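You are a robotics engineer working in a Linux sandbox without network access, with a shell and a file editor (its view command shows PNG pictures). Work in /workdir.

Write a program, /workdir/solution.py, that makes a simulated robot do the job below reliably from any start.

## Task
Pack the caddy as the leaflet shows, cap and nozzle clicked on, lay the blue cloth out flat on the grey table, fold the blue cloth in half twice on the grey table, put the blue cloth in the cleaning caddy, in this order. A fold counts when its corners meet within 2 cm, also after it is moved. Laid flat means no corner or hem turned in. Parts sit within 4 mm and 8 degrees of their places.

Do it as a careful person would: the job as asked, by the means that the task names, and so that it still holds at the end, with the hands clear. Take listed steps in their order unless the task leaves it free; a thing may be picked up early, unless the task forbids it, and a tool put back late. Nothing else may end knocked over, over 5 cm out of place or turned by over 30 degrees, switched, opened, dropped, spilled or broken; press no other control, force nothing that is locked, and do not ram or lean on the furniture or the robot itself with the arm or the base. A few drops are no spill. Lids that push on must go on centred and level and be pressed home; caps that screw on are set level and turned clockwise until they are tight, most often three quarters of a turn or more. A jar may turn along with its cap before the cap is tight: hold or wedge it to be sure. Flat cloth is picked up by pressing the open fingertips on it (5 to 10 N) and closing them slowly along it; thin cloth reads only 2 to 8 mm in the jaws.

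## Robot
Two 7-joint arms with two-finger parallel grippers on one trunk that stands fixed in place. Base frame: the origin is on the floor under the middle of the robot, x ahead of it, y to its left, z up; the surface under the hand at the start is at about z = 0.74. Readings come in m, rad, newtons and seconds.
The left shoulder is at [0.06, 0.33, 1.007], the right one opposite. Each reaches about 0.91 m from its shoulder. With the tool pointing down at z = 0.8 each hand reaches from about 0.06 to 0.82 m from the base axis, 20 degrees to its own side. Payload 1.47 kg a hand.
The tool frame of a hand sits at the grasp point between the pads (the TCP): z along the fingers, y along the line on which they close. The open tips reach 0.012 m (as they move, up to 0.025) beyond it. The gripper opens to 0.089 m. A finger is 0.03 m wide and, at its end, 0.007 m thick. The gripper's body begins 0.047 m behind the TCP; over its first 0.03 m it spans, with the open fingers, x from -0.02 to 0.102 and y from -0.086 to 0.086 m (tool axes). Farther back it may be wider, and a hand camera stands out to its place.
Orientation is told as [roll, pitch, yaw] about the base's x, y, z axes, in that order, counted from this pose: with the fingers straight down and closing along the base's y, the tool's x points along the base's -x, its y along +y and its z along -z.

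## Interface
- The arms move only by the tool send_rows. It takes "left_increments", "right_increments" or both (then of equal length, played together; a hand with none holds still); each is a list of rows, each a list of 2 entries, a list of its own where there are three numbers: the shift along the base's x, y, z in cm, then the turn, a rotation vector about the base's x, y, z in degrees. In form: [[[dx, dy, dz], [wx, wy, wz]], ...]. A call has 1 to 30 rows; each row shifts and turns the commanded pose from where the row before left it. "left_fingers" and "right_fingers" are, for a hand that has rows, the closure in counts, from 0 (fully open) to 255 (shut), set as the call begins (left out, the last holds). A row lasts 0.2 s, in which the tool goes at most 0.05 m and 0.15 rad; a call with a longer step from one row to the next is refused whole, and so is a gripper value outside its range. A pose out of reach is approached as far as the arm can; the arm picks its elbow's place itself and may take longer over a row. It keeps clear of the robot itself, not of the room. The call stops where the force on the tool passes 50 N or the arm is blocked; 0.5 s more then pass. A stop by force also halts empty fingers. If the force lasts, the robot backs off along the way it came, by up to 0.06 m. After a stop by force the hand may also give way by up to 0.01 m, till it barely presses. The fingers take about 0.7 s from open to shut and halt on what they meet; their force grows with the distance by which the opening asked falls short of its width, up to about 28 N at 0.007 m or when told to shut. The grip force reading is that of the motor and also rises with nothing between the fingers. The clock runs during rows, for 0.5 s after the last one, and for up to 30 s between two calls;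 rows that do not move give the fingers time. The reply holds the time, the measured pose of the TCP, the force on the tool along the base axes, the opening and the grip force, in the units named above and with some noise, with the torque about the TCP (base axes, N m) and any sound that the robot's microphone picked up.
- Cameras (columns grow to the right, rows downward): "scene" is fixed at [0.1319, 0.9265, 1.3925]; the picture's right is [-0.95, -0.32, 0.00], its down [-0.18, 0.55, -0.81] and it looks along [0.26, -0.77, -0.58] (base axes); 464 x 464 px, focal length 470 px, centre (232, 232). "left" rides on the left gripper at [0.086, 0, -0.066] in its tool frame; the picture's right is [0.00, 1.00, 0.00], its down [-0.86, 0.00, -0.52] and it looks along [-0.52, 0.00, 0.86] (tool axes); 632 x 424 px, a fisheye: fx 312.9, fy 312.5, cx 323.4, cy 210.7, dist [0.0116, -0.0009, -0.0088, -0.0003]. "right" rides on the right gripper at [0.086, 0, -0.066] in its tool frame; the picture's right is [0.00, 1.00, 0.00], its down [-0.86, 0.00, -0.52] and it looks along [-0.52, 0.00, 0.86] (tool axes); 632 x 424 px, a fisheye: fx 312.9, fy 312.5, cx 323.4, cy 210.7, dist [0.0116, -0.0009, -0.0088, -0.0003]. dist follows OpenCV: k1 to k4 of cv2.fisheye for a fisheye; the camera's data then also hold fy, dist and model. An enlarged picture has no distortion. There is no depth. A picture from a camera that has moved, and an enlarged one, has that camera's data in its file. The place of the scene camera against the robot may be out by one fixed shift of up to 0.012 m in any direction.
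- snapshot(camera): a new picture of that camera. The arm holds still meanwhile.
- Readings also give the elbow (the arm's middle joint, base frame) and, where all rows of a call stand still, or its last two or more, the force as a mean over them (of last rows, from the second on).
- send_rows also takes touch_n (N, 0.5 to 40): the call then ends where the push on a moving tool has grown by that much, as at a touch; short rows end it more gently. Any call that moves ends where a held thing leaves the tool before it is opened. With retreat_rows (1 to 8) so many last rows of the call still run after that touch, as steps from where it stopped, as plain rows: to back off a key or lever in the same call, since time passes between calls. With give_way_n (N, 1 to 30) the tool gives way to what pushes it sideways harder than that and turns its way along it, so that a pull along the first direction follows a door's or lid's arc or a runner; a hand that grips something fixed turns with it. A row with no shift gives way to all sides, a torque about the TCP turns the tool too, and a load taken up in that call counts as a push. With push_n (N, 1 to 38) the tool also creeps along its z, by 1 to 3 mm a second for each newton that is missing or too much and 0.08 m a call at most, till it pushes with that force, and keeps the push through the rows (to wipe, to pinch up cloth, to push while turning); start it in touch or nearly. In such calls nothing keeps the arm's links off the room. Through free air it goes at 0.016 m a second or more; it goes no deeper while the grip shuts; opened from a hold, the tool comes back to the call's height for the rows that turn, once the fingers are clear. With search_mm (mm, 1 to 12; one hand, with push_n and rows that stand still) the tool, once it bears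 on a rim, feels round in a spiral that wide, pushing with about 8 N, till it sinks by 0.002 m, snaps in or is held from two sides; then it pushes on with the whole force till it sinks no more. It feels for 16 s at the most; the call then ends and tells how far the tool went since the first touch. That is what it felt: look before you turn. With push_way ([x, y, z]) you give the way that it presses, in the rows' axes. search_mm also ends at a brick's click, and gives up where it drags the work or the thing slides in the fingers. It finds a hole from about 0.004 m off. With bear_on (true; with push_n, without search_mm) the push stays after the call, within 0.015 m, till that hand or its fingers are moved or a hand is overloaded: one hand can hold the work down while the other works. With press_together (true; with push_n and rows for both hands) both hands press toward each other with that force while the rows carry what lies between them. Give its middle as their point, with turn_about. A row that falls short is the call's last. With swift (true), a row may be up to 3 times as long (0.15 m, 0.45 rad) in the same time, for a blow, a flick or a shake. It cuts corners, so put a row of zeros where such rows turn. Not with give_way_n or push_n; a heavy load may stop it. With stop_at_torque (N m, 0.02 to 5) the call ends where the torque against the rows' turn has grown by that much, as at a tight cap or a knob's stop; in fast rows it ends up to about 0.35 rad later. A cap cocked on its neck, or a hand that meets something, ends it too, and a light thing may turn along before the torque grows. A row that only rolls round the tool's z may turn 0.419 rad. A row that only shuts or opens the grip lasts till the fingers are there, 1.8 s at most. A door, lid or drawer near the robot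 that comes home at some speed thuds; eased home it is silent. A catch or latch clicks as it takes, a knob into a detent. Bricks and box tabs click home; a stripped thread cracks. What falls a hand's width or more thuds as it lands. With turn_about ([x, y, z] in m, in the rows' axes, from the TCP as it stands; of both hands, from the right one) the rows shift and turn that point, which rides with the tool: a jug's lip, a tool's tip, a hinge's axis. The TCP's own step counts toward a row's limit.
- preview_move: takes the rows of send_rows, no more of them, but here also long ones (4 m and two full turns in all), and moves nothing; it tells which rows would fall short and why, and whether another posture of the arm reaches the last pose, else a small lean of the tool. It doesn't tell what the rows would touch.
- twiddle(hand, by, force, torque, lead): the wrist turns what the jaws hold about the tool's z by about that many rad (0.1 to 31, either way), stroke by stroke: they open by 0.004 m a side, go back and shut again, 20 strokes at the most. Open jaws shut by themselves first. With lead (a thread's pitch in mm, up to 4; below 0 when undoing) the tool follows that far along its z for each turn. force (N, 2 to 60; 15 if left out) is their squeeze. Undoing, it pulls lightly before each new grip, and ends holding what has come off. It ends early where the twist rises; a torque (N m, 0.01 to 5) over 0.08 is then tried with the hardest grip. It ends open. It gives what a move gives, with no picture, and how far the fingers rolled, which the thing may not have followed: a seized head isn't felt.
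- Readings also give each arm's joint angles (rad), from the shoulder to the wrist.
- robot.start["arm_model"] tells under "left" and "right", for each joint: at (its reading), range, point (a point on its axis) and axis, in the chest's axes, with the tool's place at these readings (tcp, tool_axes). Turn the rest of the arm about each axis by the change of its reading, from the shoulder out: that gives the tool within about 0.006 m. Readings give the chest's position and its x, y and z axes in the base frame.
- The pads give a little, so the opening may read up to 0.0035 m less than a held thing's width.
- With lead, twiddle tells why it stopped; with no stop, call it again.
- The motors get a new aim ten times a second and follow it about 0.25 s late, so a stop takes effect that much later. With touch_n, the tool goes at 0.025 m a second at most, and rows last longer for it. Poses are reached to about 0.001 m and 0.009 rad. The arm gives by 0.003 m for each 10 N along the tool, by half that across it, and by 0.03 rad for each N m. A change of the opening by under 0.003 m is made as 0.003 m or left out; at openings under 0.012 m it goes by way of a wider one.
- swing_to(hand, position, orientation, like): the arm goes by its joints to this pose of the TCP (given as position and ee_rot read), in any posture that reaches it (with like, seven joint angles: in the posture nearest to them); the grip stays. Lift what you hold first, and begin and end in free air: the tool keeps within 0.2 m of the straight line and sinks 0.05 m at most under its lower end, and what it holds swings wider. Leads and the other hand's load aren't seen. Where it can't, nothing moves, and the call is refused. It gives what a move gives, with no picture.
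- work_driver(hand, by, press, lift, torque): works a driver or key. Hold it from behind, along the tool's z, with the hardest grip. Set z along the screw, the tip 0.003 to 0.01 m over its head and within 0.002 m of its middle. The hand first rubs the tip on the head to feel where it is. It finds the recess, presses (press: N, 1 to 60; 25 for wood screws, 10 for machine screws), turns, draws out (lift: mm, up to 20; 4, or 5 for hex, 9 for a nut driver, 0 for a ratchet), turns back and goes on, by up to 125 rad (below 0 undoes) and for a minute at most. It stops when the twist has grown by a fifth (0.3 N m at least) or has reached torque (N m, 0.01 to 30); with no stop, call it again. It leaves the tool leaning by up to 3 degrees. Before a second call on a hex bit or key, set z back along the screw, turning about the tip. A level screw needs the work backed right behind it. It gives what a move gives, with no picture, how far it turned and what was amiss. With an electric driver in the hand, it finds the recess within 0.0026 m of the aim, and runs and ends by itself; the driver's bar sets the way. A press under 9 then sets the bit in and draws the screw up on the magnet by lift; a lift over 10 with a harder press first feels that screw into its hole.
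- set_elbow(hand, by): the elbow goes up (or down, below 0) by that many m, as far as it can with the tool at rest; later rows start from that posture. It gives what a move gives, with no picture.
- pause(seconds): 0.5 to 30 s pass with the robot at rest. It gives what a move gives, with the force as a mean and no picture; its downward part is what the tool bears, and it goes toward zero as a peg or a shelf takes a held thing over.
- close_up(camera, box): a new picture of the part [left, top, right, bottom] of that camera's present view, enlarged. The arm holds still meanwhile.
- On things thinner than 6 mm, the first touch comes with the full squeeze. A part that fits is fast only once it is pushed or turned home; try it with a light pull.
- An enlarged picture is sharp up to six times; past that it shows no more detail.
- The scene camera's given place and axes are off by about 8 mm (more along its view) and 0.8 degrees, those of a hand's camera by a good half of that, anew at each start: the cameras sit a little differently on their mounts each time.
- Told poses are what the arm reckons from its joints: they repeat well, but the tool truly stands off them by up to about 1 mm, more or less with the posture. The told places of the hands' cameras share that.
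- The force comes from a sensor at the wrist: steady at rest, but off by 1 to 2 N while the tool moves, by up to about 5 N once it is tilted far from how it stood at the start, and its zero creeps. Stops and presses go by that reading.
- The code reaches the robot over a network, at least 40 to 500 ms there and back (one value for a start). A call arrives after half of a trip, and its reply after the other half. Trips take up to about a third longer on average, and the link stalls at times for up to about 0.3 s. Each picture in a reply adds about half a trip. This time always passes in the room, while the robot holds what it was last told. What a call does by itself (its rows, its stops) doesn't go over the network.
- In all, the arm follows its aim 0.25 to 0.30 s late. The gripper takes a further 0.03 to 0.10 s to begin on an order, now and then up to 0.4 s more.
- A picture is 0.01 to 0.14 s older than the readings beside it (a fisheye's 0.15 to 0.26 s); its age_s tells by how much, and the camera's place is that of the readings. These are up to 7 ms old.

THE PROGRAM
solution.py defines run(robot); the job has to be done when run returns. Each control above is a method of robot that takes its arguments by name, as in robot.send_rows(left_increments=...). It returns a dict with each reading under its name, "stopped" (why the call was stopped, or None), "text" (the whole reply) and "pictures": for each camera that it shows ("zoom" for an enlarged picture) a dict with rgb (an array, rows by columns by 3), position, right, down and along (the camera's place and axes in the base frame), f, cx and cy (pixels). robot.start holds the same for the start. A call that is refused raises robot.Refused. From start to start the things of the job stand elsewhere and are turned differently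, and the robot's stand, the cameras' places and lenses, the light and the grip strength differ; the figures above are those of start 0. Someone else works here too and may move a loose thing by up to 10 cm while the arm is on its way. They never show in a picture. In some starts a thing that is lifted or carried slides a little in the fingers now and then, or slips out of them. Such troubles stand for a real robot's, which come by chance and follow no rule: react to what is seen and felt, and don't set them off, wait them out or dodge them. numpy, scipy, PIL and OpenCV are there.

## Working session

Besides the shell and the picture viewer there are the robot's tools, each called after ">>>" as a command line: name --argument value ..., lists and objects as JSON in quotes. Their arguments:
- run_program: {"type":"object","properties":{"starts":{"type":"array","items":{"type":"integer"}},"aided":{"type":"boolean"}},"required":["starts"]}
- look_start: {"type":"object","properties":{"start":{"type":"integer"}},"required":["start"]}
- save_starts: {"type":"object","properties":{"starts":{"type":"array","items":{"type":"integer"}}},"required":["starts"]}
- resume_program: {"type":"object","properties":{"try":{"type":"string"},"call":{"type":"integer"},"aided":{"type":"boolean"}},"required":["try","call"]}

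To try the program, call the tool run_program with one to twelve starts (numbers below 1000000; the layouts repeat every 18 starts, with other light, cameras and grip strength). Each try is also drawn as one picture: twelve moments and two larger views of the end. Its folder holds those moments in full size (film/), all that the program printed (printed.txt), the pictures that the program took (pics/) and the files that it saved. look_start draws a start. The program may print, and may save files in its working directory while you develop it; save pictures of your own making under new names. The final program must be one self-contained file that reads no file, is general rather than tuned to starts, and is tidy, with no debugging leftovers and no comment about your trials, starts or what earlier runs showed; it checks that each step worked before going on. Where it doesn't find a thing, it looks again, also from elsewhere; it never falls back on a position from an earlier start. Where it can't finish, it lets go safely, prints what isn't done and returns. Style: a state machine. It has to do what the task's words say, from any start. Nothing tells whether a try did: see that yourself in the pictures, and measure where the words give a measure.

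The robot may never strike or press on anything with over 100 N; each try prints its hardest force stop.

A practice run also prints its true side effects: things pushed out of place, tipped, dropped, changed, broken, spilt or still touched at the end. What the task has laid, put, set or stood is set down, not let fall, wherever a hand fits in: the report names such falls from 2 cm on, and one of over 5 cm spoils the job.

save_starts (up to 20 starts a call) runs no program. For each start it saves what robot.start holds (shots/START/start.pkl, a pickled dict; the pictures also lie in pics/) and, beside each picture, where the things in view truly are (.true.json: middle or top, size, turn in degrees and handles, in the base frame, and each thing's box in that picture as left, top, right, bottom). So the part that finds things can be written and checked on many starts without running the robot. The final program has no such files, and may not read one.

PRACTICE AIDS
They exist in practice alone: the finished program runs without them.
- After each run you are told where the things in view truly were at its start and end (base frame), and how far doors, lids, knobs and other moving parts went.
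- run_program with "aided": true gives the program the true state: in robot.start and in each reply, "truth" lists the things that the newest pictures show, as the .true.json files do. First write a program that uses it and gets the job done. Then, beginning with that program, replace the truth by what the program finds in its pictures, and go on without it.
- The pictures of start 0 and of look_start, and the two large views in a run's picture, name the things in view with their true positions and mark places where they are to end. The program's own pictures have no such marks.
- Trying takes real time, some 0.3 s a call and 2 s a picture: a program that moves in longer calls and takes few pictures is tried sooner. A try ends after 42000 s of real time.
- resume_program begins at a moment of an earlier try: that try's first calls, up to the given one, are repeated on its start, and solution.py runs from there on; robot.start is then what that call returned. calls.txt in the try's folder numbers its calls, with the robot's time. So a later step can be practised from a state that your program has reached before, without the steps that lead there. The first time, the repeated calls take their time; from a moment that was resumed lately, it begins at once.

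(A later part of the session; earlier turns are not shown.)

```bash
cd /workdir && cat src/a_base.py src/b_sight.py
```

```text
from collections import Counter
from dataclasses import dataclass, replace
from functools import cached_property
from itertools import product

import cv2
import numpy as np
from scipy.ndimage import gaussian_filter1d, maximum_filter1d
from scipy.spatial.transform import Rotation

HANDS = ("left", "right")
SIDE = {"left": 1, "right": -1}
UP = np.array([0.0, 0.0, 1.0])
TOOL_DOWN = np.diag([-1.0, 1.0, -1.0])
FULL_GAP = 0.0887
TABLE, BOARD_TOP, CADDY_TOP, HOLE_FLOOR = 0.74, 0.758, 0.769, 0.745
NEAR_EDGE, FAR_EDGE = 0.2, 0.78


# ---------------------------------------------------------------- geometry

def unit(v):
    v = np.asarray(v, float)
    return v / np.maximum(np.linalg.norm(v, axis=-1, keepdims=True), 1e-12)


def turn(rotvec):
    return cv2.Rodrigues(np.asarray(rotvec, float))[0]


def rotvec(matrix):
    return Rotation.from_matrix(matrix).as_rotvec()


def angle(a, b):
    return float(np.arccos(np.clip(unit(a) @ unit(b), -1.0, 1.0)))


def heading(azimuth):
    return np.array([np.cos(azimuth), np.sin(azimuth), 0.0])


def azimuth_of(v):
    return float(np.arctan2(v[1], v[0]))


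def at_height(point, z):
    return np.array([point[0], point[1], z])


def tool_axes(camera_side, lean=0.0):
    """Fingers down with the camera towards that azimuth; a positive lean lifts the camera."""
    x = heading(camera_side)
    return np.column_stack([x, np.cross(-UP, x), -UP]) @ turn([0.0, lean, 0.0])


def tip_length(gap):
    """How far the fingertips reach beyond the TCP at that opening."""
    return float(np.sqrt(0.055 ** 2 - (gap / 2 - 0.008) ** 2) - 0.0289)


def other(hand):
    return "left" if hand == "right" else "right"


# ---------------------------------------------------------------- the arms

class Arm:
    """Kinematics of one arm, from the model that the robot hands out; it works on many poses at once."""

    def __init__(self, start, hand):
        model = start["arm_model"][hand]
        chest, axes = np.array(start["chest position"]), np.array(start["chest axes"])
        self.zero = np.array(model["at"])
        self.points = np.array(model["point"]) @ axes + chest
        self.axes = unit(np.array(model["axis"]) @ axes)
        self.skews = np.cross(np.eye(3), self.axes[:, None])
        self.tcp = np.array(model["tcp"]) @ axes + chest
        self.tool = Rotation.from_matrix((np.array(model["tool_axes"]) @ axes).T).as_matrix()
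        self.shoulder = self.points[0]
        self.low, self.high = np.array(model["range"]).T
        self.low[[3, 5]], self.high[5] = (0.7, -1.2), 2.7

    def forward(self, q):
        R, t = np.tile(np.eye(3), (len(q), 1, 1)), np.zeros((len(q), 3))
        points, axes = np.empty((2, len(q), 7, 3))
        for i, skew in enumerate(self.skews):
            points[:, i], axes[:, i] = R @ self.points[i] + t, R @ self.axes[i]
            by = (q[:, i] - self.zero[i])[:, None, None]
            R = R @ (np.eye(3) + np.sin(by) * skew + (1 - np.cos(by)) * skew @ skew)
            t = points[:, i] - R @ self.points[i]
        return R @ self.tcp + t, R @ self.tool, points, axes

    def postures(self, p, R):
        """Joint angles for poses, with the elbow up and the wrist bent down; not a number where out of reach."""
        away = p - 0.25 * R[..., 2] - self.shoulder
        q = np.tile([0.0, 0.0, 0.0, 1.9, 0.0, 1.24, 0.0], (len(p), 1))
        q[:, 0] = np.arctan2(away[:, 1], away[:, 0])
        _, tool, _, axes = self.forward(q)
        across = unit(R[..., 1] - R[:, 2:, 1] * (R[..., 2] - UP) / np.minimum(R[:, 2:, 2] - 1, -0.1))
        q[:, 6] = np.arctan2((np.cross(tool[..., 1], across) * axes[:, 6]).sum(1), (tool[..., 1] * across).sum(1))
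        todo = np.flatnonzero(np.linalg.norm(away, axis=1) < 0.73)
        solved = np.zeros(len(p), bool)
        for _ in range(20):
            if not len(todo):
                break
            tcp, tool, points, axes = self.forward(q[todo])
            error = np.c_[p[todo] - tcp, 0.25 * rotvec(R[todo] @ tool.transpose(0, 2, 1)), -0.05 * q[todo, 2]]
            J = np.dstack([np.cross(axes, tcp[:, None] - points), 0.25 * axes, 0 * axes[..., :1]])
            J[:, 2, 6] = 0.05
            step = np.linalg.solve(J @ J.transpose(0, 2, 1) + 2e-4 * np.eye(7), J @ error[..., None])[..., 0]
            q[todo] += step * np.minimum(1.0, 0.6 / (np.abs(step).max(1, keepdims=True) + 1e-9))
            q[:, :6] = np.clip(q[:, :6], self.low[:6], self.high[:6])
            solved[todo] = np.abs(error[:, :6]).max(1) < 5e-4
            todo = todo[~solved[todo]]
        q[:, 6] = (q[:, 6] + np.pi) % (2 * np.pi) - np.pi
        return np.where(solved[:, None], q, np.nan)

    def posture(self, p, R):
        return self.postures(np.array([p], float), np.array([R]))[0]

    def track(self, q, path):
        """The postures that the arm passes through on rows, where it always moves its joints as little as it can."""
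        postures = [q]
        for (p, R), share in product(path, (0.5, 1.0)):
            tcp, tool, points, axes = (a[0] for a in self.forward(postures[-1][None]))
            J = np.c_[np.cross(axes, tcp - points), axes]
            error = share * np.r_[p - tcp, rotvec(R @ tool.T)]
            postures.append(postures[-1] + J @ np.linalg.solve(J.T @ J + 1e-4 * np.eye(6), error))
        return np.array(postures)

    def elbow(self, q):
        return self.forward(q[None])[2][0, 3]

    def spine(self, q):
        """Points along the arm from the shoulder to the hand."""
        joints = self.forward(np.nan_to_num(q))[2]
        return np.concatenate([np.linspace(joints[:, a], joints[:, b], 6, axis=1) for a, b in ((0, 3), (3, 5), (5, 6))], 1)

    def slack(self, q):
        """Room left in the tightest joint, in rad; below zero where the pose can't be held."""
        return np.nan_to_num(np.minimum(q - self.low, self.high - q).min(-1), nan=-1.0)


class Body:
    """Moves the two arms and keeps the newest readings."""

    STEP, TURN = 0.048, 0.145

    def __init__(self, robot):
        self.robot = robot
        self.reading = robot.start
        self.arms = {hand: Arm(robot.start, hand) for hand in HANDS}

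    def call(self, name, **arguments):
        reply = getattr(self.robot, name)(**arguments)
        if "left_position" in reply:
            self.reading = reply
        return reply

    def pose(self, hand):
        R = Rotation.from_euler("xyz", self.reading[hand + "_ee_rot"]).as_matrix() @ TOOL_DOWN
        return np.array(self.reading[hand + "_position"]), R

    def at(self, hand):
        return np.array(self.reading[hand + "_position"])

    def joints(self, hand):
        return np.array(self.reading[hand + "_joint angles"])

    def gap(self, hand):
        return self.reading[hand + "_finger_gap"]

    def grips(self, hand):
        return self.reading[hand + "_grip_force"] > 12

    def force(self, hand):
        return np.array(self.reading[hand + "_force"])

    def follow(self, paths, gaps=None, **options):
        """Plays lists of poses, a row each; gaps sets the jaws' openings as it begins."""
        count = max(len(path) for path in paths.values())
        rows = {}
        for hand, path in paths.items():
            poses = [self.pose(hand)] + list(path) + [path[-1]] * (count - len(path))
            rows[hand] = [[(100 * (b[0] - a[0])).tolist(), np.degrees(rotvec(b[1] @ a[1].T)).tolist()]
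                          for a, b in zip(poses, poses[1:])]
        for first in range(0, count, 30):
            arguments = {hand + "_increments": rows[hand][first:first + 30] for hand in rows}
            for hand, gap in (gaps or {}).items():
                arguments[hand + "_fingers"] = int(np.clip(round(255 * (1 - gap / FULL_GAP)), 0, 255))
            reply = self.call("send_rows", **arguments, **options)
            if reply["stopped"]:
                break
        return reply

    def line(self, start, end, count):
        swing = rotvec(end[1] @ start[1].T)
        return [(start[0] + s * (end[0] - start[0]), turn(s * swing) @ start[1])
                for s in np.arange(1, count + 1) / count]

    def rows_needed(self, start, end, step):
        return max(1, int(np.ceil(max(np.linalg.norm(end[0] - start[0]) / step,
                                      np.linalg.norm(rotvec(end[1] @ start[1].T)) / self.TURN))))

    def through(self, routes, step=STEP):
        """Rows along straight legs through the given poses, the hands keeping pace leg by leg."""
        paths = {hand: [] for hand in routes}
        last = {hand: self.pose(hand) for hand in routes}
        for leg in range(max(len(route) for route in routes.values())):
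            ends = {hand: route[min(leg, len(route) - 1)] for hand, route in routes.items()}
            ends = {hand: (np.asarray(p, float), last[hand][1] if R is None else R) for hand, (p, R) in ends.items()}
            count = max(self.rows_needed(last[hand], ends[hand], step) for hand in routes)
            for hand in routes:
                paths[hand] += self.line(last[hand], ends[hand], count)
            last = ends
        return paths

    def rows_along(self, hand, poses, step=STEP):
        """Rows at an even pace along a chain of poses, keeping its sharp corners."""
        poses = [self.pose(hand)] + poses
        path, kept = [], poses[0]
        for pose, after in zip(poses[1:], poses[2:] + [None]):
            straight = after is not None and angle(pose[0] - kept[0], after[0] - pose[0]) < 0.5
            if not (straight and self.rows_needed(kept, after, step) == 1) and not np.allclose(pose[0], kept[0], atol=1e-6):
                path, kept = path + self.line(kept, pose, self.rows_needed(kept, pose, step)), pose
        return path

    def move(self, hand, p, R=None, gap=None, step=STEP, **options):
        return self.follow(self.through({hand: [(p, R)]}, step), None if gap is None else {hand: gap}, **options)

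    def still(self, hands, rows, gaps=None, **options):
        return self.follow({hand: [self.pose(hand)] * rows for hand in hands}, gaps, **options)

    def way_round(self, hand, p, R, pieces=10):
        """Poses on the way to a pose that keep the joints off their stops."""
        arm, now = self.arms[hand], self.joints(hand)
        goal = arm.posture(p, R)
        if np.isnan(goal[0]):
            return self.line(self.pose(hand), (p, R), pieces)
        shares = np.arange(pieces + 1)[:, None] / pieces
        places, turns, _, _ = arm.forward(now + shares * (goal - now))
        places[:, 2] = self.at(hand)[2] + shares[:, 0] * (p[2] - self.at(hand)[2])
        return list(zip(places[1:-1], turns[1:-1])) + [(p, R)]

    def keeps_posture(self, hand, path):
        """Whether those rows leave the elbow up and the joints off their stops."""
        arm = self.arms[hand]
        passed, usual = arm.track(self.joints(hand), path), arm.posture(*path[-1])
        return np.isnan(usual[0]) or (np.abs(passed[4:, [0, 6]]).max(initial=0) < arm.high[0] - 0.02
                                      and arm.slack(passed[-1]) > min(0.15, arm.slack(usual) - 0.08)
                                      and arm.elbow(passed[-1])[2] > arm.elbow(usual)[2] - 0.1)

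    def swing(self, hand, p, R):
        """Goes by the joints into the usual posture for a pose, and tells whether the robot would."""
        like, orientation = self.arms[hand].posture(p, R), Rotation.from_matrix(R @ TOOL_DOWN).as_euler("xyz")
        try:
            return not np.isnan(like[0]) and not self.call("swing_to", hand=hand, position=np.asarray(p).tolist(),
                                                           orientation=orientation.tolist(), like=like.tolist())["stopped"]
        except self.robot.Refused:
            return False

    def is_at(self, hand, p, R, within=0.003):
        now, turned = self.pose(hand)
        return np.linalg.norm(now - p) < within and np.linalg.norm(rotvec(R @ turned.T)) < 12 * within


# ---------------------------------------------------------------- the cameras

class View:
    """A picture with the geometry of the camera that took it; the grey table reads 1 in each colour."""

    def __init__(self, picture, tool=None, mount=np.zeros(6), grey=np.ones(3), gap=FULL_GAP):
        self.rgb = cv2.GaussianBlur(np.float32(picture["rgb"]), (0, 0), 0.7) / np.float32(grey)
        self.origin = np.array(picture["position"], float)
        self.axes = np.array([picture["right"], picture["down"], picture["along"]], float)
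        self.centre = np.array([picture["cx"], picture["cy"]], float)
        self.focal = np.array([picture["f"], picture.get("fy", picture["f"])], float)
        self.fisheye = np.array(picture["dist"], float) if picture.get("model") == "fisheye" else None
        self.size = np.array(self.rgb.shape[1::-1])
        self.tool, self.gap = tool, gap
        if tool is not None:
            self.origin = self.origin + tool[1] @ mount[:3]
            self.axes = self.axes @ turn(tool[1] @ mount[3:]).T

    def bend(self, theta):
        return theta * np.polyval(np.r_[self.fisheye[::-1], 1.0], theta ** 2)

    def pixels(self, points):
        q = (np.asarray(points, float) - self.origin) @ self.axes.T
        if self.fisheye is None:
            flat = q[..., :2] / np.maximum(q[..., 2:], 1e-3)
        else:
            radius = np.maximum(np.linalg.norm(q[..., :2], axis=-1, keepdims=True), 1e-9)
            flat = q[..., :2] / radius * self.bend(np.minimum(np.arctan2(radius, q[..., 2:]), 1.45))
        return self.centre + self.focal * flat

    def rays(self, pixels):
        flat = (np.asarray(pixels, float) - self.centre) / self.focal
        if self.fisheye is not None:
            radius = np.maximum(np.linalg.norm(flat, axis=-1, keepdims=True), 1e-9)
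            theta = radius.copy()
            for _ in range(4):
                theta += radius - self.bend(theta)
            flat = flat / radius * np.tan(np.minimum(theta, 1.5))
        return unit(np.concatenate([flat, np.ones_like(flat[..., :1])], axis=-1) @ self.axes)

    def on_level(self, pixels, z):
        rays = self.rays(pixels)
        return self.origin + rays * ((z - self.origin[2]) / np.minimum(rays[..., 2:], -1e-3))

    def sample(self, image, points):
        """The image's values where the points appear; not a number outside the picture."""
        pixels = np.float32(self.pixels(points))
        grid = pixels.reshape(-1, pixels.shape[-2], 2)
        values = cv2.remap(np.float32(image), grid[..., 0], grid[..., 1], cv2.INTER_LINEAR,
                           borderMode=cv2.BORDER_CONSTANT, borderValue=[np.nan] * 4)
        return values.reshape(pixels.shape[:-1] + image.shape[2:])

    def grain(self, point):
        """The width of a pixel at that point."""
        return float(np.linalg.norm(point - self.origin) / self.focal[0])

    @cached_property
    def hsv(self):
        return cv2.cvtColor(self.rgb, cv2.COLOR_RGB2HSV)

    def coloured(self, name):
        hue, saturation, value = cv2.split(self.hsv)
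        metre = self.focal[0] / max(self.origin[2] - 0.8, 0.08)
        if name == "dark":
            around = cv2.morphologyEx(value, cv2.MORPH_CLOSE, np.ones((int(0.035 * metre),) * 2))
            limit = 0.52 * np.minimum(around, 1.15 * np.median(value[self.on_table | (value > 0.5)]))
            return (value < limit) & (saturation * value < 0.09) & self.on_table
        if name == "white":
            around = cv2.morphologyEx(value, cv2.MORPH_OPEN, np.ones((int(0.04 * metre),) * 2))
            warm = (hue > 15) & (hue < 65) & (saturation > 0.08) & (value > 0.6)
            return (saturation < 0.24) & (warm | (value > 1.2 * np.maximum(around, 0.85)))
        (low, high), (pale, strong) = COLOURS[name]
        return ((hue - low) % 360 < high - low) & (saturation > pale) & (saturation < strong) & (value > 0.15)

    @cached_property
    def on_table(self):
        """Where the picture looks at the part of the table that the job is done on."""
        coarse = np.dstack(np.meshgrid(*(np.arange(1.5, length, 4) for length in self.size)))
        x, y, _ = cv2.split(cv2.resize(np.float32(self.on_level(coarse, TABLE)), tuple(self.size)))
        return (x > NEAR_EDGE + 0.002) & (x < FAR_EDGE) & (np.abs(y) < 0.72)

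    @cached_property
    def fingers(self):
        """Where the hand's own fingers and body stand in the picture."""
        mask = np.zeros(self.rgb.shape[:2], np.uint8)
        if self.tool is None:
            return mask > 0
        tip, inner = tip_length(self.gap), self.gap / 2
        boxes = [((inner, inner + 0.009), (tip - 0.042, tip)), ((inner, inner + 0.036), (tip - 0.075, tip - 0.04))]
        for side, (ys, zs) in product((-1, 1), boxes):
            corners = np.array(list(product((-0.016, 0.016), side * np.array(ys), zs)))
            pixels = self.pixels(self.tool[0] + corners @ self.tool[1].T)
            cv2.fillConvexPoly(mask, cv2.convexHull(np.int32(np.clip(pixels, -5000, 5000))), 1)
        return mask > 0


COLOURS = {"green": ((105, 158), (0.17, 1.1)), "red": ((-12, 14), (0.5, 1.1)), "blue": ((203, 235), (0.3, 1.1)),
           "tan": ((27, 46), (0.2, 0.44)), "wood": ((22, 64), (0.3, 0.75)), "yellow": ((37, 52), (0.72, 1.1))}


def table_grey(view):
    """The colour that the bare table has in a picture taken from above it."""
    rgb = view.rgb[40:260, 120:-120].reshape(-1, 3)
    plain = rgb[(rgb.min(1) > 0.74 * rgb.max(1)) & (rgb.max(1) > 60)]
    chroma = plain / plain.sum(1, keepdims=True)
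    off = np.linalg.norm(chroma - np.median(chroma, 0), axis=1)
    return np.median(plain[off <= np.median(off)], 0)


def across_view(view, points, tangents, outward):
    """Normals of edges as the camera sees them, to the side of outward."""
    normals = unit(np.cross(tangents, points - view.origin))
    return normals * np.sign((normals * outward).sum(-1, keepdims=True))


def edge_offsets(view, image, points, normals, reach):
    """How far along each normal the image falls most steeply, and by how much over three pixels."""
    grain = view.grain(points.mean(0))
    count = int(np.clip(2 * reach / grain, 8, 60))
    steps = np.linspace(-reach, reach, count + 1)
    probes = points[:, None] + steps[:, None] * normals[:, None]
    half = max(1.5 * grain, reach / count) * normals[:, None]
    fall = np.nan_to_num(view.sample(image, probes - half) - view.sample(image, probes + half))
    best = (fall * (1 - 0.4 * (steps / reach) ** 2)).argmax(1)
    rows, inner = np.arange(len(points)), np.clip(best, 1, count - 1)
    before, peak, after = fall[rows, inner - 1], fall[rows, inner], fall[rows, inner + 1]
    fine = np.clip((before - after) / np.minimum(2 * (before - 2 * peak + after), -1e-6), -1, 1)
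    return steps[inner] + fine * (steps[1] - steps[0]), np.where(best == inner, peak, 0.0)


def edge_equations(view, image, points, normals, pivot, reach, contrast=0.06):
    """Linear equations for the shift and turn that take a model's edges onto the picture's."""
    offsets, fall = edge_offsets(view, image, points, normals, reach)
    rays = unit(points + offsets[:, None] * normals - view.origin)
    planes = unit(normals - (normals * rays).sum(1, keepdims=True) * rays)
    rows = np.c_[planes, np.cross(points - pivot, planes)]
    return rows, ((view.origin - points) * planes).sum(1), np.clip(fall / contrast - 1, 0, 1)


def robust_solution(rows, misses, trust, scale, prior_rows, prior_misses):
    """Least squares that sets far misses aside; the priors are in units of their own spread."""
    step = np.zeros(rows.shape[1])
    for width in (4, 2, 1, 1, 1):
        weights = trust / (1 + ((misses - rows @ step) / (width * scale)) ** 2) ** 2 / (3 * scale) ** 2
        step = np.linalg.solve(rows.T @ (weights[:, None] * rows) + prior_rows.T @ prior_rows,
                               rows.T @ (weights * misses) + prior_rows.T @ prior_misses)
    return step, float((trust * (np.abs(misses - rows @ step) < 2 * scale)).mean())


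def finger_edges():
    """Points on the open fingers' outline in the tool frame, with the edges' directions and outsides."""
    edges = [((15, 51.7, -3), (15, 51.7, 8), (0, 1, 0)), ((15, 52.8, -26), (15, 52.8, -8), (0, 1, 0)),
             ((15, 47, 11.1), (15, 50.2, 11.1), (0, 0, 1)), ((-11, 44.35, 11.7), (9, 44.35, 11.7), (0, 0, 1)),
             ((-15.1, 44.35, -18), (-15.1, 44.35, 7), (-1, 0, 0))]
    rows = np.concatenate([np.c_[np.linspace(a, b, 10) / 1000, [np.subtract(b, a)] * 10, [n] * 10]
                           for a, b, n in edges])
    return np.split(np.r_[rows, rows * np.tile([1, -1, 1], 3)], 3, axis=1)


def rough_mount(view):
    """The camera's shift on its mount, from where the dark fingers stand in a whole picture."""
    p, R = view.tool
    points, tangents, outward = (a[::2] @ R.T for a in finger_edges())
    band = 0.0012 * across_view(view, p + points, tangents, outward)
    light = np.minimum(view.rgb.max(2), 0.6)
    shifts = np.array(list(product(np.arange(-0.018, 0.0181, 0.0015), repeat=3)))
    places = p + points - (shifts @ R.T)[:, None]
    contrast = np.nan_to_num(view.sample(light, places + band) - view.sample(light, places - band))
    return np.r_[shifts[np.minimum(contrast, 0.25).sum(1).argmax()], np.zeros(3)]


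def fine_mount(pictures, tool, mount, grey):
    """The camera's shift and turn on its mount, from enlarged pictures of the open fingers."""
    p, R = tool
    points, tangents, outward = (a @ R.T for a in finger_edges())
    spread, blur, met = np.r_[[0.02] * 3, [0.007] * 3, 0.0001], 0.0, 0.0
    for reach in (0.003, 0.002, 0.001, 0.0006, 0.0005):
        parts = []
        for picture in pictures:
            view = View(picture, tool, mount, grey)
            normals = across_view(view, p + points, tangents, outward)
            parts.append(edge_equations(view, -view.rgb.max(2), p + points, normals, view.origin, reach))
        rows, misses, trust = (np.concatenate(column) for column in zip(*parts))
        rows = np.c_[-rows[:, :3] @ R, -rows[:, 3:] @ R, np.ones(len(rows))]
        step, met = robust_solution(rows, misses - blur, trust, reach / 8, np.diag(1 / spread),
                                    -np.r_[mount, blur] / spread)
        mount, blur = mount + step[:6], blur + step[6]
    return mount, met * len(pictures)


class Cameras:
    """The two hand cameras, with what has been learnt about how they sit and what colour they give."""

    def __init__(self, body):
        self.body, self.mounts, self.greys, self.lenses = body, {}, {}, {}

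    def calibrate(self, hand):
        """Needs open fingers over the table; gives the whole view that it began with."""
        picture, tool = self.picture(hand), self.body.pose(hand)
        grey = table_grey(View(picture))
        mount = rough_mount(View(picture, tool, grey=grey))
        self.lenses[hand] = View(picture, tool, mount, grey)
        fingers = np.split(tool[0] + finger_edges()[0] @ tool[1].T, 2)
        mount, met = fine_mount([self.picture(hand, finger, 0.004) for finger in fingers], tool, mount, grey)
        self.mounts[hand], self.greys[hand], self.lenses[hand] = mount, grey, View(picture, tool, mount, grey)
        return self.lenses[hand], met

    def picture(self, hand, points=None, margin=0.0):
        """The whole picture, or an enlarged one of those points with a margin round them."""
        if points is not None:
            lens, (p, R) = self.lenses[hand], self.body.pose(hand)
            points = lens.tool[0] + (np.reshape(points, (-1, 3)) - p) @ R @ lens.tool[1].T
            pixels = np.clip(lens.pixels(points), 0, lens.size)
            half = max(np.ptp(pixels, axis=0).max() / 2 + margin / lens.grain(points.mean(0)), 45)
            if half < lens.size[1] / 2:
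                middle = np.clip((pixels.min(0) + pixels.max(0)) / 2, half, lens.size - half)
                box = [int(edge) for edge in np.r_[middle - half, middle - half] + [0, 0, int(2 * half), int(2 * half)]]
                return self.body.call("close_up", camera=hand, box=box)["pictures"]["zoom"]
        return self.body.call("snapshot", camera=hand)["pictures"][hand]

    def look(self, hand, points=None, margin=0.02):
        return View(self.picture(hand, points, margin), self.body.pose(hand), self.mounts[hand], self.greys[hand],
                    self.body.gap(hand))
```

```bash
cd /workdir && cat src/c_parts.py
```

```text
# ---------------------------------------------------------------- the parts

class Part:
    """A round part: its profile as (height, radius, colour up to the next ring) in mm, and how it can rest."""

    def __init__(self, name, profile, tilts, edge_image, fair_fit=0.42):
        self.name, self.tilts, self.edge_image, self.fair_fit = name, np.radians(tilts), edge_image, fair_fit
        self.heights, self.radii = np.array([ring[:2] for ring in profile]).T / 1000
        self.colours = [ring[2] for ring in profile[:-1]]
        self.edged = [colour not in (None, "white") for colour in self.colours]
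        self.length, self.radius = self.heights.max(), self.radii.max()

    def radius_at(self, height):
        return float(np.interp(height, self.heights[1:-1], self.radii[1:-1]))

    def rise(self, axis):
        """The height of its middle over its lowest point."""
        heights = (self.heights - self.length / 2) * axis[2] - self.radii * np.linalg.norm(axis[:2])
        return float(-heights.min())


def redness(view, inside):
    return view.rgb @ np.float32([0.5, -1, 0.5])


def greenness(view, inside):
    return -redness(view, inside)


def blackness(view, inside):
    """Falls from a black part to whatever is beside it, but no further from its shadow to the lit table."""
    light = view.rgb.max(2)
    own = np.median(light[inside]) if inside.any() else 0.3
    return -0.6 * np.log(np.clip(light, 0.05, 1.6 * own + 0.03))


def lack_of_blue(view, inside):
    return -view.rgb[..., 2]


SPRAY = Part("spray", [(0, 0, "green"), (0, 16, "green"), (2, 18, "green"), (37, 18, "white"), (70.5, 18.3, "green"),
                       (77, 18.3, "green"), (83, 13.5, "green"), (83, 11, "white"), (94.5, 11, "white"),
                       (94.5, 6.8, "white"), (107, 6.8, "white"), (107, 0, None)], (0, 90), greenness)
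BLOWER = Part("blower", [(0, 0, "red"), (0, 17.3, "red"), (2.5, 20.3, "red"), (28, 20.3, "red"), (40, 25.2, "red"),
                         (60, 25.2, "red"), (66, 22.5, "red"), (82, 9.4, "red"), (85, 9.4, "red"), (85, 3.8, None),
                         (95, 3.8, None), (95, 0, None)], (0, 82.6), redness)
CAP = Part("cap", [(0, 0, "green"), (0, 13.85, "green"), (28.3, 13.85, "green"), (30, 12.4, "green"), (30, 0, None)],
           (0, 90, 180), greenness)
NOZZLE = Part("nozzle", [(0, 0, "dark"), (0, 7.15, "dark"), (15, 7.15, "dark"), (45.8, 2, "dark"), (45.8, 0, None)],
              (100, 0), blackness, 0.55)
BRUSH = Part("brush", [(0, 0, None), (0, 8, None), (15, 8, "yellow"), (66, 8, None), (83, 8, "dark"),
                       (106, 12.1, "dark"), (114, 5.6, "dark"), (114, 0, None)], (0, 88), lack_of_blue)
PARTS = (SPRAY, BRUSH, BLOWER, CAP, NOZZLE)


@dataclass
class Placed:
    """A part at a place: its middle, the direction of its top, and how well the picture bore that out."""
    part: Part
    centre: np.ndarray
    axis: np.ndarray
    score: float = 1.0

    def at(self, height):
        return self.centre + np.multiply.outer(np.asarray(height) - self.part.length / 2, self.axis)

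    @property
    def tilt(self):
        return angle(self.axis, UP)

    def rings(self, count=20):
        first = unit(np.cross(self.axis, [0.13, 0.57, 0.81]))
        turns = np.arange(count)[:, None] * 2 * np.pi / count
        spokes = np.cos(turns) * first + np.sin(turns) * np.cross(self.axis, first)
        return self.at(self.part.heights)[:, None] + self.part.radii[:, None, None] * spokes

    def moved(self, shift, rotation=np.eye(3)):
        return Placed(self.part, self.centre + shift, rotation @ self.axis, self.score)

    def stencil(self, eye, to_pixels, shape):
        """The number of the profile's section that shows in each pixel, from 1; 0 beside the part."""
        rings = np.int32(np.clip(to_pixels(self.rings()), -2000, 2000) * 16)
        heights = self.part.heights
        level = (eye - self.at(0)) @ self.axis
        image = np.zeros(shape, np.uint8)
        for i in np.argsort(-np.abs((heights[1:] + heights[:-1]) / 2 - level)):
            cv2.fillConvexPoly(image, cv2.convexHull(rings[i:i + 2].reshape(-1, 2)), int(i) + 1, shift=4)
        return image

    def cover(self, view):
        return self.stencil(view.origin, view.pixels, view.rgb.shape[:2]) > 0

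    def outline(self, view, floor=0.0, hidden=False):
        """Points and normals of the coloured sections' silhouette, as far as it shows above that height."""
        h, r = self.part.heights, self.part.radii
        level = (view.origin - self.at(0)) @ self.axis
        away = view.origin - self.at(level)
        facing, distance = unit(away), np.linalg.norm(away)
        faces = unit(np.c_[np.diff(h), -np.diff(r)])
        found = []
        for i, edged in enumerate(self.part.edged):
            count = int(np.hypot(h[i + 1] - h[i], r[i + 1] - r[i]) / 0.002)
            for s in (np.arange(count) + 0.5) / max(count, 1) if edged and faces[i, 0] > 0.1 else ():
                height, radius = h[i] + s * (h[i + 1] - h[i]), r[i] + s * (r[i + 1] - r[i])
                cosine = faces[i] @ (radius, height - level) / (faces[i, 0] * distance)
                if abs(cosine) < 1:
                    found += [(height, radius, side * np.arccos(cosine), *faces[i]) for side in (1, -1)]
            for phi in np.arange(0.5, int(3000 * r[i])) * 2 * np.pi / max(int(3000 * r[i]), 1) if i else ():
                sight = np.array([distance * np.cos(phi) - r[i], level - h[i]])
                if edged and self.part.edged[i - 1] and (faces[i - 1] @ sight) * (faces[i] @ sight) < 0:
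                    normal = np.array([sight[1], -sight[0]])
                    found.append((h[i], r[i], phi, *(normal * np.sign(normal @ (faces[i - 1] + faces[i])))))
        height, radius, phi, outwards, upwards = np.array(found).T
        spokes = np.outer(np.cos(phi), facing) + np.outer(np.sin(phi), np.cross(self.axis, facing))
        points = self.at(height) + radius[:, None] * spokes
        normals = unit(outwards[:, None] * spokes + np.outer(upwards, self.axis))
        free = view.sample(self.cover(view) | view.fingers | hidden, points + 2.5 * view.grain(self.centre) * normals) < 0.5
        return points[free & (points[:, 2] > floor)], normals[free & (points[:, 2] > floor)]


def resting(part, tilt, azimuth, support, view, point):
    """The part at rest in that way, with its middle on the line of sight to the point."""
    axis = np.cos(tilt) * UP + np.sin(tilt) * heading(azimuth)
    ray = point - view.origin
    return Placed(part, view.origin + ray * (support + part.rise(axis) - view.origin[2]) / ray[2], axis)


def ways_to_rest(part, supports):
    for tilt in part.tilts:
        yield from product((tilt,), np.arange(24) * np.pi / 12 if 0 < tilt < 3 else (0.0,), supports)


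def match_shapes(part, view, evidence, seed, supports):
    """Every way for the part to rest near that point, scored by how it covers its colours; best first."""
    cell, sight = part.length / 32, unit(seed - view.origin)
    across = unit(np.cross(sight, view.axes[1]))
    plane = np.array([across, np.cross(sight, across)])

    def to_cells(points):
        rays = points - view.origin
        return rays @ plane.T / (rays @ sight)[..., None] * np.linalg.norm(seed - view.origin) / cell + 32

    grid = seed + (np.dstack(np.meshgrid(np.arange(101), np.arange(101))) - 50) * cell @ plane
    unseen = np.nan_to_num(view.sample(view.fingers | (~view.on_table & (part is NOZZLE)), grid), nan=1.0)
    seen = {colour: np.nan_to_num(view.sample(image, grid)) for colour, image in evidence.items()}
    matches = []
    for tilt, azimuth, support in ways_to_rest(part, supports):
        sections = resting(part, tilt, azimuth, support, view, seed).stencil(view.origin, to_cells, (65, 65))
        around = cv2.dilate(np.uint8(sections > 0), np.ones((9, 9))) > 0
        score, area = 0.0, 1.0
        for colour in evidence:
            inside = np.array([False] + [own == colour for own in part.colours])[sections]
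            score += cv2.matchTemplate(seen[colour], np.float32(inside * 2.0 - around), cv2.TM_CCORR)
            score += cv2.matchTemplate(unseen, np.float32(inside * 0.25), cv2.TM_CCORR)
            area += inside.sum()
        _, best, _, (column, row) = cv2.minMaxLoc(score, np.uint8(around[50:13:-1, 50:13:-1]))
        placed = resting(part, tilt, azimuth, support, view, grid[row + 32, column + 32])
        matches.append(replace(placed, score=best / area))
    return sorted(matches, key=lambda placed: -placed.score)


def in_work_area(point):
    """On the table, and short of the leaflet and the basket."""
    x, y = point[:2]
    return NEAR_EDGE - 0.03 < x < (FAR_EDGE if y > -0.2 else 0.69) and abs(y) < 0.72


def spot(part, view, room, near=None):
    """Rough places of the part in a picture, each as its list of matches."""
    taken = view.fingers | room.hides(view, but=part)
    evidence = {colour: view.coloured(colour) & ~taken for colour in dict.fromkeys(part.colours[::-1]) if colour}
    width = max(1, int(min(0.25 * part.radius, 0.003) / view.grain(view.on_level(view.size / 2, TABLE))))
    seeds = []
    for colour in (colour for colour in evidence if colour != "white"):
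        solid = cv2.morphologyEx(np.uint8(evidence[colour]), cv2.MORPH_OPEN, np.ones((width, width)))
        _, _, stats, middles = cv2.connectedComponentsWithStats(solid)
        for pixels, middle in zip(stats[1:, cv2.CC_STAT_AREA], middles[1:]):
            for height in (0.02, 0.09) if part is SPRAY or part is BRUSH and colour == "dark" else (0.02,):
                seed = view.on_level(middle, TABLE + height)
                share = pixels * view.grain(seed) ** 2 / (part.radius * min(part.length, 4 * part.radius))
                close = near is None or np.linalg.norm((seed - near)[:2]) < 0.14
                if close and 0.15 < share < 6 and in_work_area(seed):
                    seeds.append((abs(np.log(share / 1.3)) + (colour == "dark"), seed))
    seeds = [seed for _, seed in sorted(seeds, key=lambda pair: pair[0])[:8]]
    places = [match_shapes(part, view, evidence, seed, room.supports(seed, 0.05)) for seed in seeds]
    places = [[placed for placed in matches if room.bears(placed, 0.012)] for matches in places]
    return [matches for matches in places if matches and matches[0].score > 0.3]


def merit(placed):
    """A rough match's score, made up for what the parts of several colours lose by them."""
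    return placed.score * (1.65 if placed.part in (SPRAY, BRUSH) else 1.0)


def sightings(parts, view, room, near=None):
    """Rough places of these parts, the likeliest first; none overlaps a better one of its own part, or another's best."""
    kept, claims = [], []
    for matches in sorted((m for part in parts for m in spot(part, view, room, near)), key=lambda m: -merit(m[0])):
        part, cover = matches[0].part, matches[0].cover(view)
        if all((cover & claim).sum() < 0.35 * min(cover.sum(), claim.sum()) for claim, only in claims if only in (None, part)):
            claims.append((cover, part if any(known[0].part is part for known in kept) else None))
            kept.append(matches)
    return kept


def ruled_out(placed, view, seen):
    """Whether the close view that shows the seen part has no room for that other one, or shows its place bare."""
    spine, other_spine = (p.at(np.linspace(0.15, 0.85, 9) * p.part.length) for p in (placed, seen))
    if np.linalg.norm(spine[:, None] - other_spine, axis=-1).min() < 0.6 * (placed.part.radius + seen.part.radius):
        return True
    shown = view.sample(view.fingers | seen.cover(view), spine) < 0.5
    own = np.any([view.coloured(colour) for colour in set(placed.part.colours) - {None}], axis=0)
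    width = int(0.016 / view.grain(placed.centre))
    return shown.all() and not (view.sample(cv2.dilate(np.uint8(own), np.ones((width, width))), spine) > 0.5).any()


def settle(placed, view, plane=np.eye(3), step=0.0):
    """Slides and turns a roughly placed part in a plane, to where most of its outline meets some edge."""
    points, normals = placed.outline(view)
    if len(points) < 12:
        return placed
    image, every = placed.part.edge_image(view, placed.cover(view)), len(points) // 45 + 1
    step = max(view.grain(placed.centre), placed.part.length / 100, step)
    shifts = step * np.array(list(product(range(-9, 10), repeat=2))) @ plane[:2]
    best = (0.0, placed)
    for yaw in np.radians(range(-14, 15, 2)) if abs(placed.axis @ plane[2]) < 0.9 else (0.0,):
        R = turn(yaw * plane[2])
        tried = placed.centre + (points[::every] - placed.centre) @ R.T + shifts[:, None]
        across = 0.8 * step * normals[::every] @ R.T
        fall = np.nan_to_num(view.sample(image, tried - across) - view.sample(image, tried + across))
        scores = np.sqrt(np.clip(np.maximum(fall, -0.5 * fall), 0, 0.15)).mean(1)
        if scores.max() > best[0]:
            best = (scores.max(), placed.moved(shifts[scores.argmax()], R))
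    return best[1]


def fit_outline(start, view, shifts, turns, farthest=0.004, **shown):
    """Moves a placed part onto its edges. The priors hold it to its start: each row is a direction over its spread."""
    placed, image = start, start.part.edge_image(view, start.cover(view))
    for reach in np.geomspace(farthest, 0.0009, 5 if farthest > 0.002 else 3):
        reach = max(reach, 2.5 * view.grain(start.centre))
        points, normals = placed.outline(view, **shown)
        if len(points) < 12:
            return replace(start, score=0.0)
        leans = np.cross(placed.axis, turns)
        prior_rows = np.r_[np.c_[shifts, 0 * shifts], np.c_[0 * leans, leans], np.eye(6) * np.repeat([30, 1], 3)]
        prior_misses = np.r_[shifts @ (start.centre - placed.centre), turns @ (start.axis - placed.axis), [0] * 6]
        equations = edge_equations(view, image, points, normals, placed.centre, reach, 0.03)
        step, met = robust_solution(*equations, reach / 6, prior_rows, prior_misses)
        placed = replace(placed.moved(step[:3], turn(step[3:])), score=met)
    return placed


def fit_resting(start, view):
    level = np.eye(3)[:2] if abs(start.axis[2]) > 0.99 else UP[None]
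    return fit_outline(settle(start, view), view, UP[None] / 0.0002, level / 0.004, start.part.length / 40)


def by_edges(expected, view):
    """Rough matches close to where the part is expected, found by its edges where light or shadow blurs its colours."""
    colour = expected.part.colours[2]
    own = np.array([False] + [section == colour for section in expected.part.colours])
    axes = (expected.axis, expected.axis * [-1, -1, 1]) if abs(expected.axis[2]) < 0.5 else (expected.axis,)
    matches = [settle(replace(expected, axis=axis, score=0.45), view, step=0.0015) for axis in axes]
    covers = [own[placed.stencil(view.origin, view.pixels, view.rgb.shape[:2])] for placed in matches]
    return [placed for placed, cover in zip(matches, covers) if view.coloured(colour)[cover].sum() > 0.35 * cover.sum()]


def shows_shoulder(bottle, view):
    """Whether the picture has the bottle's colour where its shoulder should be."""
    ring = bottle.at(0.076) + 0.85 * bottle.part.radius_at(0.076) * SPOKES
    return np.mean(view.sample(view.coloured(bottle.part.colours[0]), ring) > 0.5) > 0.25


def open_end_shows(cap, view):
    """Whether the end of the cap that faces the camera is the hollow one; None where it is seen edge on."""
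    facing = unit(view.origin - cap.centre) @ cap.axis
    if abs(facing) < 0.25:
        return None
    end = cap.at(CAP.length * (facing > 0))
    spokes = unit(cap.rings(48)[1] - cap.at(0))
    rim, bore = view.sample(view.rgb[..., 1], end + np.array([0.0127, 0.0108])[:, None, None] * spokes)
    inner = view.sample(view.rgb[..., 1], end + np.linspace(0.002, 0.0108, 6)[:, None, None] * spokes)
    return bool(np.nanpercentile(inner, 85) > 1.3 * np.nanpercentile(inner, 10) and
                np.nanpercentile(bore / rim, 25) < 0.85)


def propped_up(placed, view, room):
    """A lying part with its top end lifted on to the board, if that is where the end appears."""
    part = placed.part
    heights = np.array([[TABLE + part.radii[1]], [BOARD_TOP + part.radii[-2]]])
    foot, tip = view.on_level(view.pixels(placed.at([0, part.length])), heights)
    floors = look_up(room.floors(), np.array([foot, tip]))
    if abs(placed.axis[2]) > 0.3 or not np.allclose(floors, [TABLE, BOARD_TOP]):
        return replace(placed, score=0.0)
    return fit_resting(Placed(part, (foot + tip) / 2, unit(tip - foot)), view)


def pin_down(matches, view, room):
    """The exact place of a part from its rough matches."""
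    kinds = {}
    for placed in matches:
        forward = placed.axis[:2] @ matches[0].axis[:2] >= 0
        kinds.setdefault((round(placed.tilt, 2), round(placed.centre[2], 3), forward), placed)
    fits = [fit_resting(placed, view) for placed in kinds.values() if placed.score > matches[0].score - 0.35]
    best = max(fits, key=lambda placed: placed.score + 0.3 * room.bears(placed, 0.003))
    propped = propped_up(best, view, room)
    if propped.score > max(best.score - 0.03, 0.4):
        return propped
    if best.score < 0.45:
        loose = fit_outline(best, view, UP[None] / 0.01, np.eye(3) / 0.3)
        best = replace(loose, score=loose.score - 0.15) if loose.score > best.score + 0.2 else best
    if best.part is CAP:
        hollow = open_end_shows(best, view)
        if hollow is not None and hollow == ((view.origin - best.centre) @ best.axis > 0):
            best = replace(fit_resting(replace(best, axis=-best.axis), view), score=best.score)
    return best


# ---------------------------------------------------------------- the caddy and the board

class Slab:
    """A flat wooden thing, in its own frame: its outline, its pockets, its round holes and its pegs."""

    def __init__(self, top, colour, outline, pockets=(), holes=(), pegs=()):
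        self.top, self.colour, self.outline = top, colour, self.corners(*outline)
        self.pockets, self.holes, self.pegs = [self.corners(*pocket) for pocket in pockets], holes, pegs
        points, outward = [], []
        for corners, way in [(self.outline, 1)] + [(pocket, -1) for pocket in self.pockets]:
            for a, b in zip(corners, np.roll(corners, -1, 0)):
                shares = np.linspace(0.05, 0.95, int(np.linalg.norm(b - a) / 0.012) + 4)
                points += list(a + shares[:, None] * (b - a))
                outward += [way * unit(np.cross(b - a, UP))] * len(shares)
        for x, y, radius in holes if pockets else ():
            points += list([x, y, 0] + radius * SPOKES)
            outward += list(-SPOKES)
        self.edge_points, self.edge_outward = np.array(points), np.array(outward)

    @staticmethod
    def corners(left, near, right, far):
        return np.array([[left, near, 0], [right, near, 0], [right, far, 0], [left, far, 0]])


SPOKES = np.array([heading(a) for a in np.arange(20) * np.pi / 10])
HOLES = {SPRAY: (-0.085, 0.118, 0.0195), BRUSH: (0.0, 0.118, 0.0091), BLOWER: (0.085, 0.118, 0.0215)}
CADDY = Slab(CADDY_TOP, "tan", (-0.123, -0.155, 0.123, 0.155), [(-0.118, -0.15, 0.118, 0.078)], HOLES.values())
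BOARD = Slab(BOARD_TOP, "wood", (-0.04, -0.16, 0.04, 0.16), holes=[(0, 0, 0.009)], pegs=[(0, 0.06, 0), (0, -0.06, 0)])


@dataclass
class Laid:
    """A slab on the table, by the middle of its top and its turn, and how well the picture bore that out."""
    slab: Slab
    centre: np.ndarray
    yaw: float
    score: float = 1.0

    def place(self, own):
        return self.centre + np.asarray(own, float) @ turn(self.yaw * UP).T

    def own(self, point):
        return (np.asarray(point, float) - self.centre) @ turn(self.yaw * UP)


def wood_image(view):
    return view.rgb @ np.float32([0.8, 0.4, -0.5])


def spot_slab(slab, view, room):
    """A slab's rough place: its edges are tried at every turn round the patch that best fills its outline."""
    cell = 0.004
    grid = np.dstack([*np.meshgrid(np.arange(0.0, 1.0, cell), np.arange(-0.95, 0.75, cell)), np.zeros((425, 250))])
    grid += slab.top * UP
    wood = np.nan_to_num(view.sample(view.coloured(slab.colour) & ~view.fingers, grid))
    for laid in (laid for known, laid in room.slabs.items() if known is not slab):
        wood[(np.abs(laid.own(grid)) < laid.slab.outline[2] + 0.01)[..., :2].all(-1)] = 0
    filled = 0.0
    for yaw in np.arange(18) * np.pi / 18:
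        corners = Laid(slab, np.zeros(3), yaw).place(slab.outline)[:, :2] / cell + 55
        inside = cv2.fillConvexPoly(np.zeros((111, 111), np.float32), np.int32(corners), 1)
        filled = np.maximum(filled, cv2.filter2D(wood, -1, 2 * inside - cv2.dilate(inside, np.ones((19, 19)))))
    filled[(grid[..., 0] < NEAR_EDGE) | (grid[..., 0] > FAR_EDGE) | (np.abs(grid[..., 1]) > 0.62)] = 0
    image = view.sample(wood_image(view), grid)
    slopes = [np.clip(np.nan_to_num(cv2.Sobel(image, cv2.CV_32F, *order)), -0.8, 0.8) for order in ((1, 0), (0, 1))]
    shifts = np.array(list(product(range(-11, 12), repeat=2)))
    best = Laid(slab, grid[0, 0], 0.0, 0.0)
    while best.score < 0.5 and filled.max() > 0.1 * inside.sum():
        seed = grid[np.unravel_index(filled.argmax(), filled.shape)]
        filled[np.linalg.norm(grid - seed, axis=-1) < 0.2] = 0
        for yaw in np.arange(180) * np.pi / 90:
            cells = np.rint((Laid(slab, seed, yaw).place(slab.edge_points) - grid[0, 0])[:, :2] / cell).astype(int)
            columns, rows = np.clip(cells + shifts[:, None], 0, np.array(image.shape[::-1]) - 1).transpose(2, 0, 1)
            normals = slab.edge_outward @ turn(yaw * UP).T
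            scores = -(slopes[0][rows, columns] * normals[:, 0] + slopes[1][rows, columns] * normals[:, 1]).mean(1)
            if scores.max() > best.score:
                best = Laid(slab, seed + np.r_[shifts[scores.argmax()] * cell, 0], yaw, scores.max())
    return best


def fit_slab(laid, view, hidden):
    """Moves a slab onto its edges; the score is the share of those in view that are met."""
    slab, image = laid.slab, wood_image(view)
    for reach in (0.005, 0.004, 0.0025, 0.0015, 0.001):
        reach = max(reach, 2 * view.grain(laid.centre))
        shown = view.sample(hidden | view.fingers, laid.place(slab.edge_points)) < 0.5
        if shown.sum() < 12:
            return replace(laid, score=0.0)
        points, outward = laid.place(slab.edge_points[shown]), slab.edge_outward[shown] @ turn(laid.yaw * UP).T
        normals = across_view(view, points, np.cross(UP, outward), outward)
        rows, misses, trust = edge_equations(view, image, points, normals, laid.centre, reach, 0.03)
        spread = np.array([0.01, 0.01, 0.0003, 0.05])
        step, met = robust_solution(rows[:, [0, 1, 2, 5]], misses, trust, reach / 5, np.diag(1 / spread),
                                    np.array([0, 0, slab.top - laid.centre[2], 0]) / spread)
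        laid = Laid(slab, laid.centre + step[:3], laid.yaw + step[3], met)
    return laid
```

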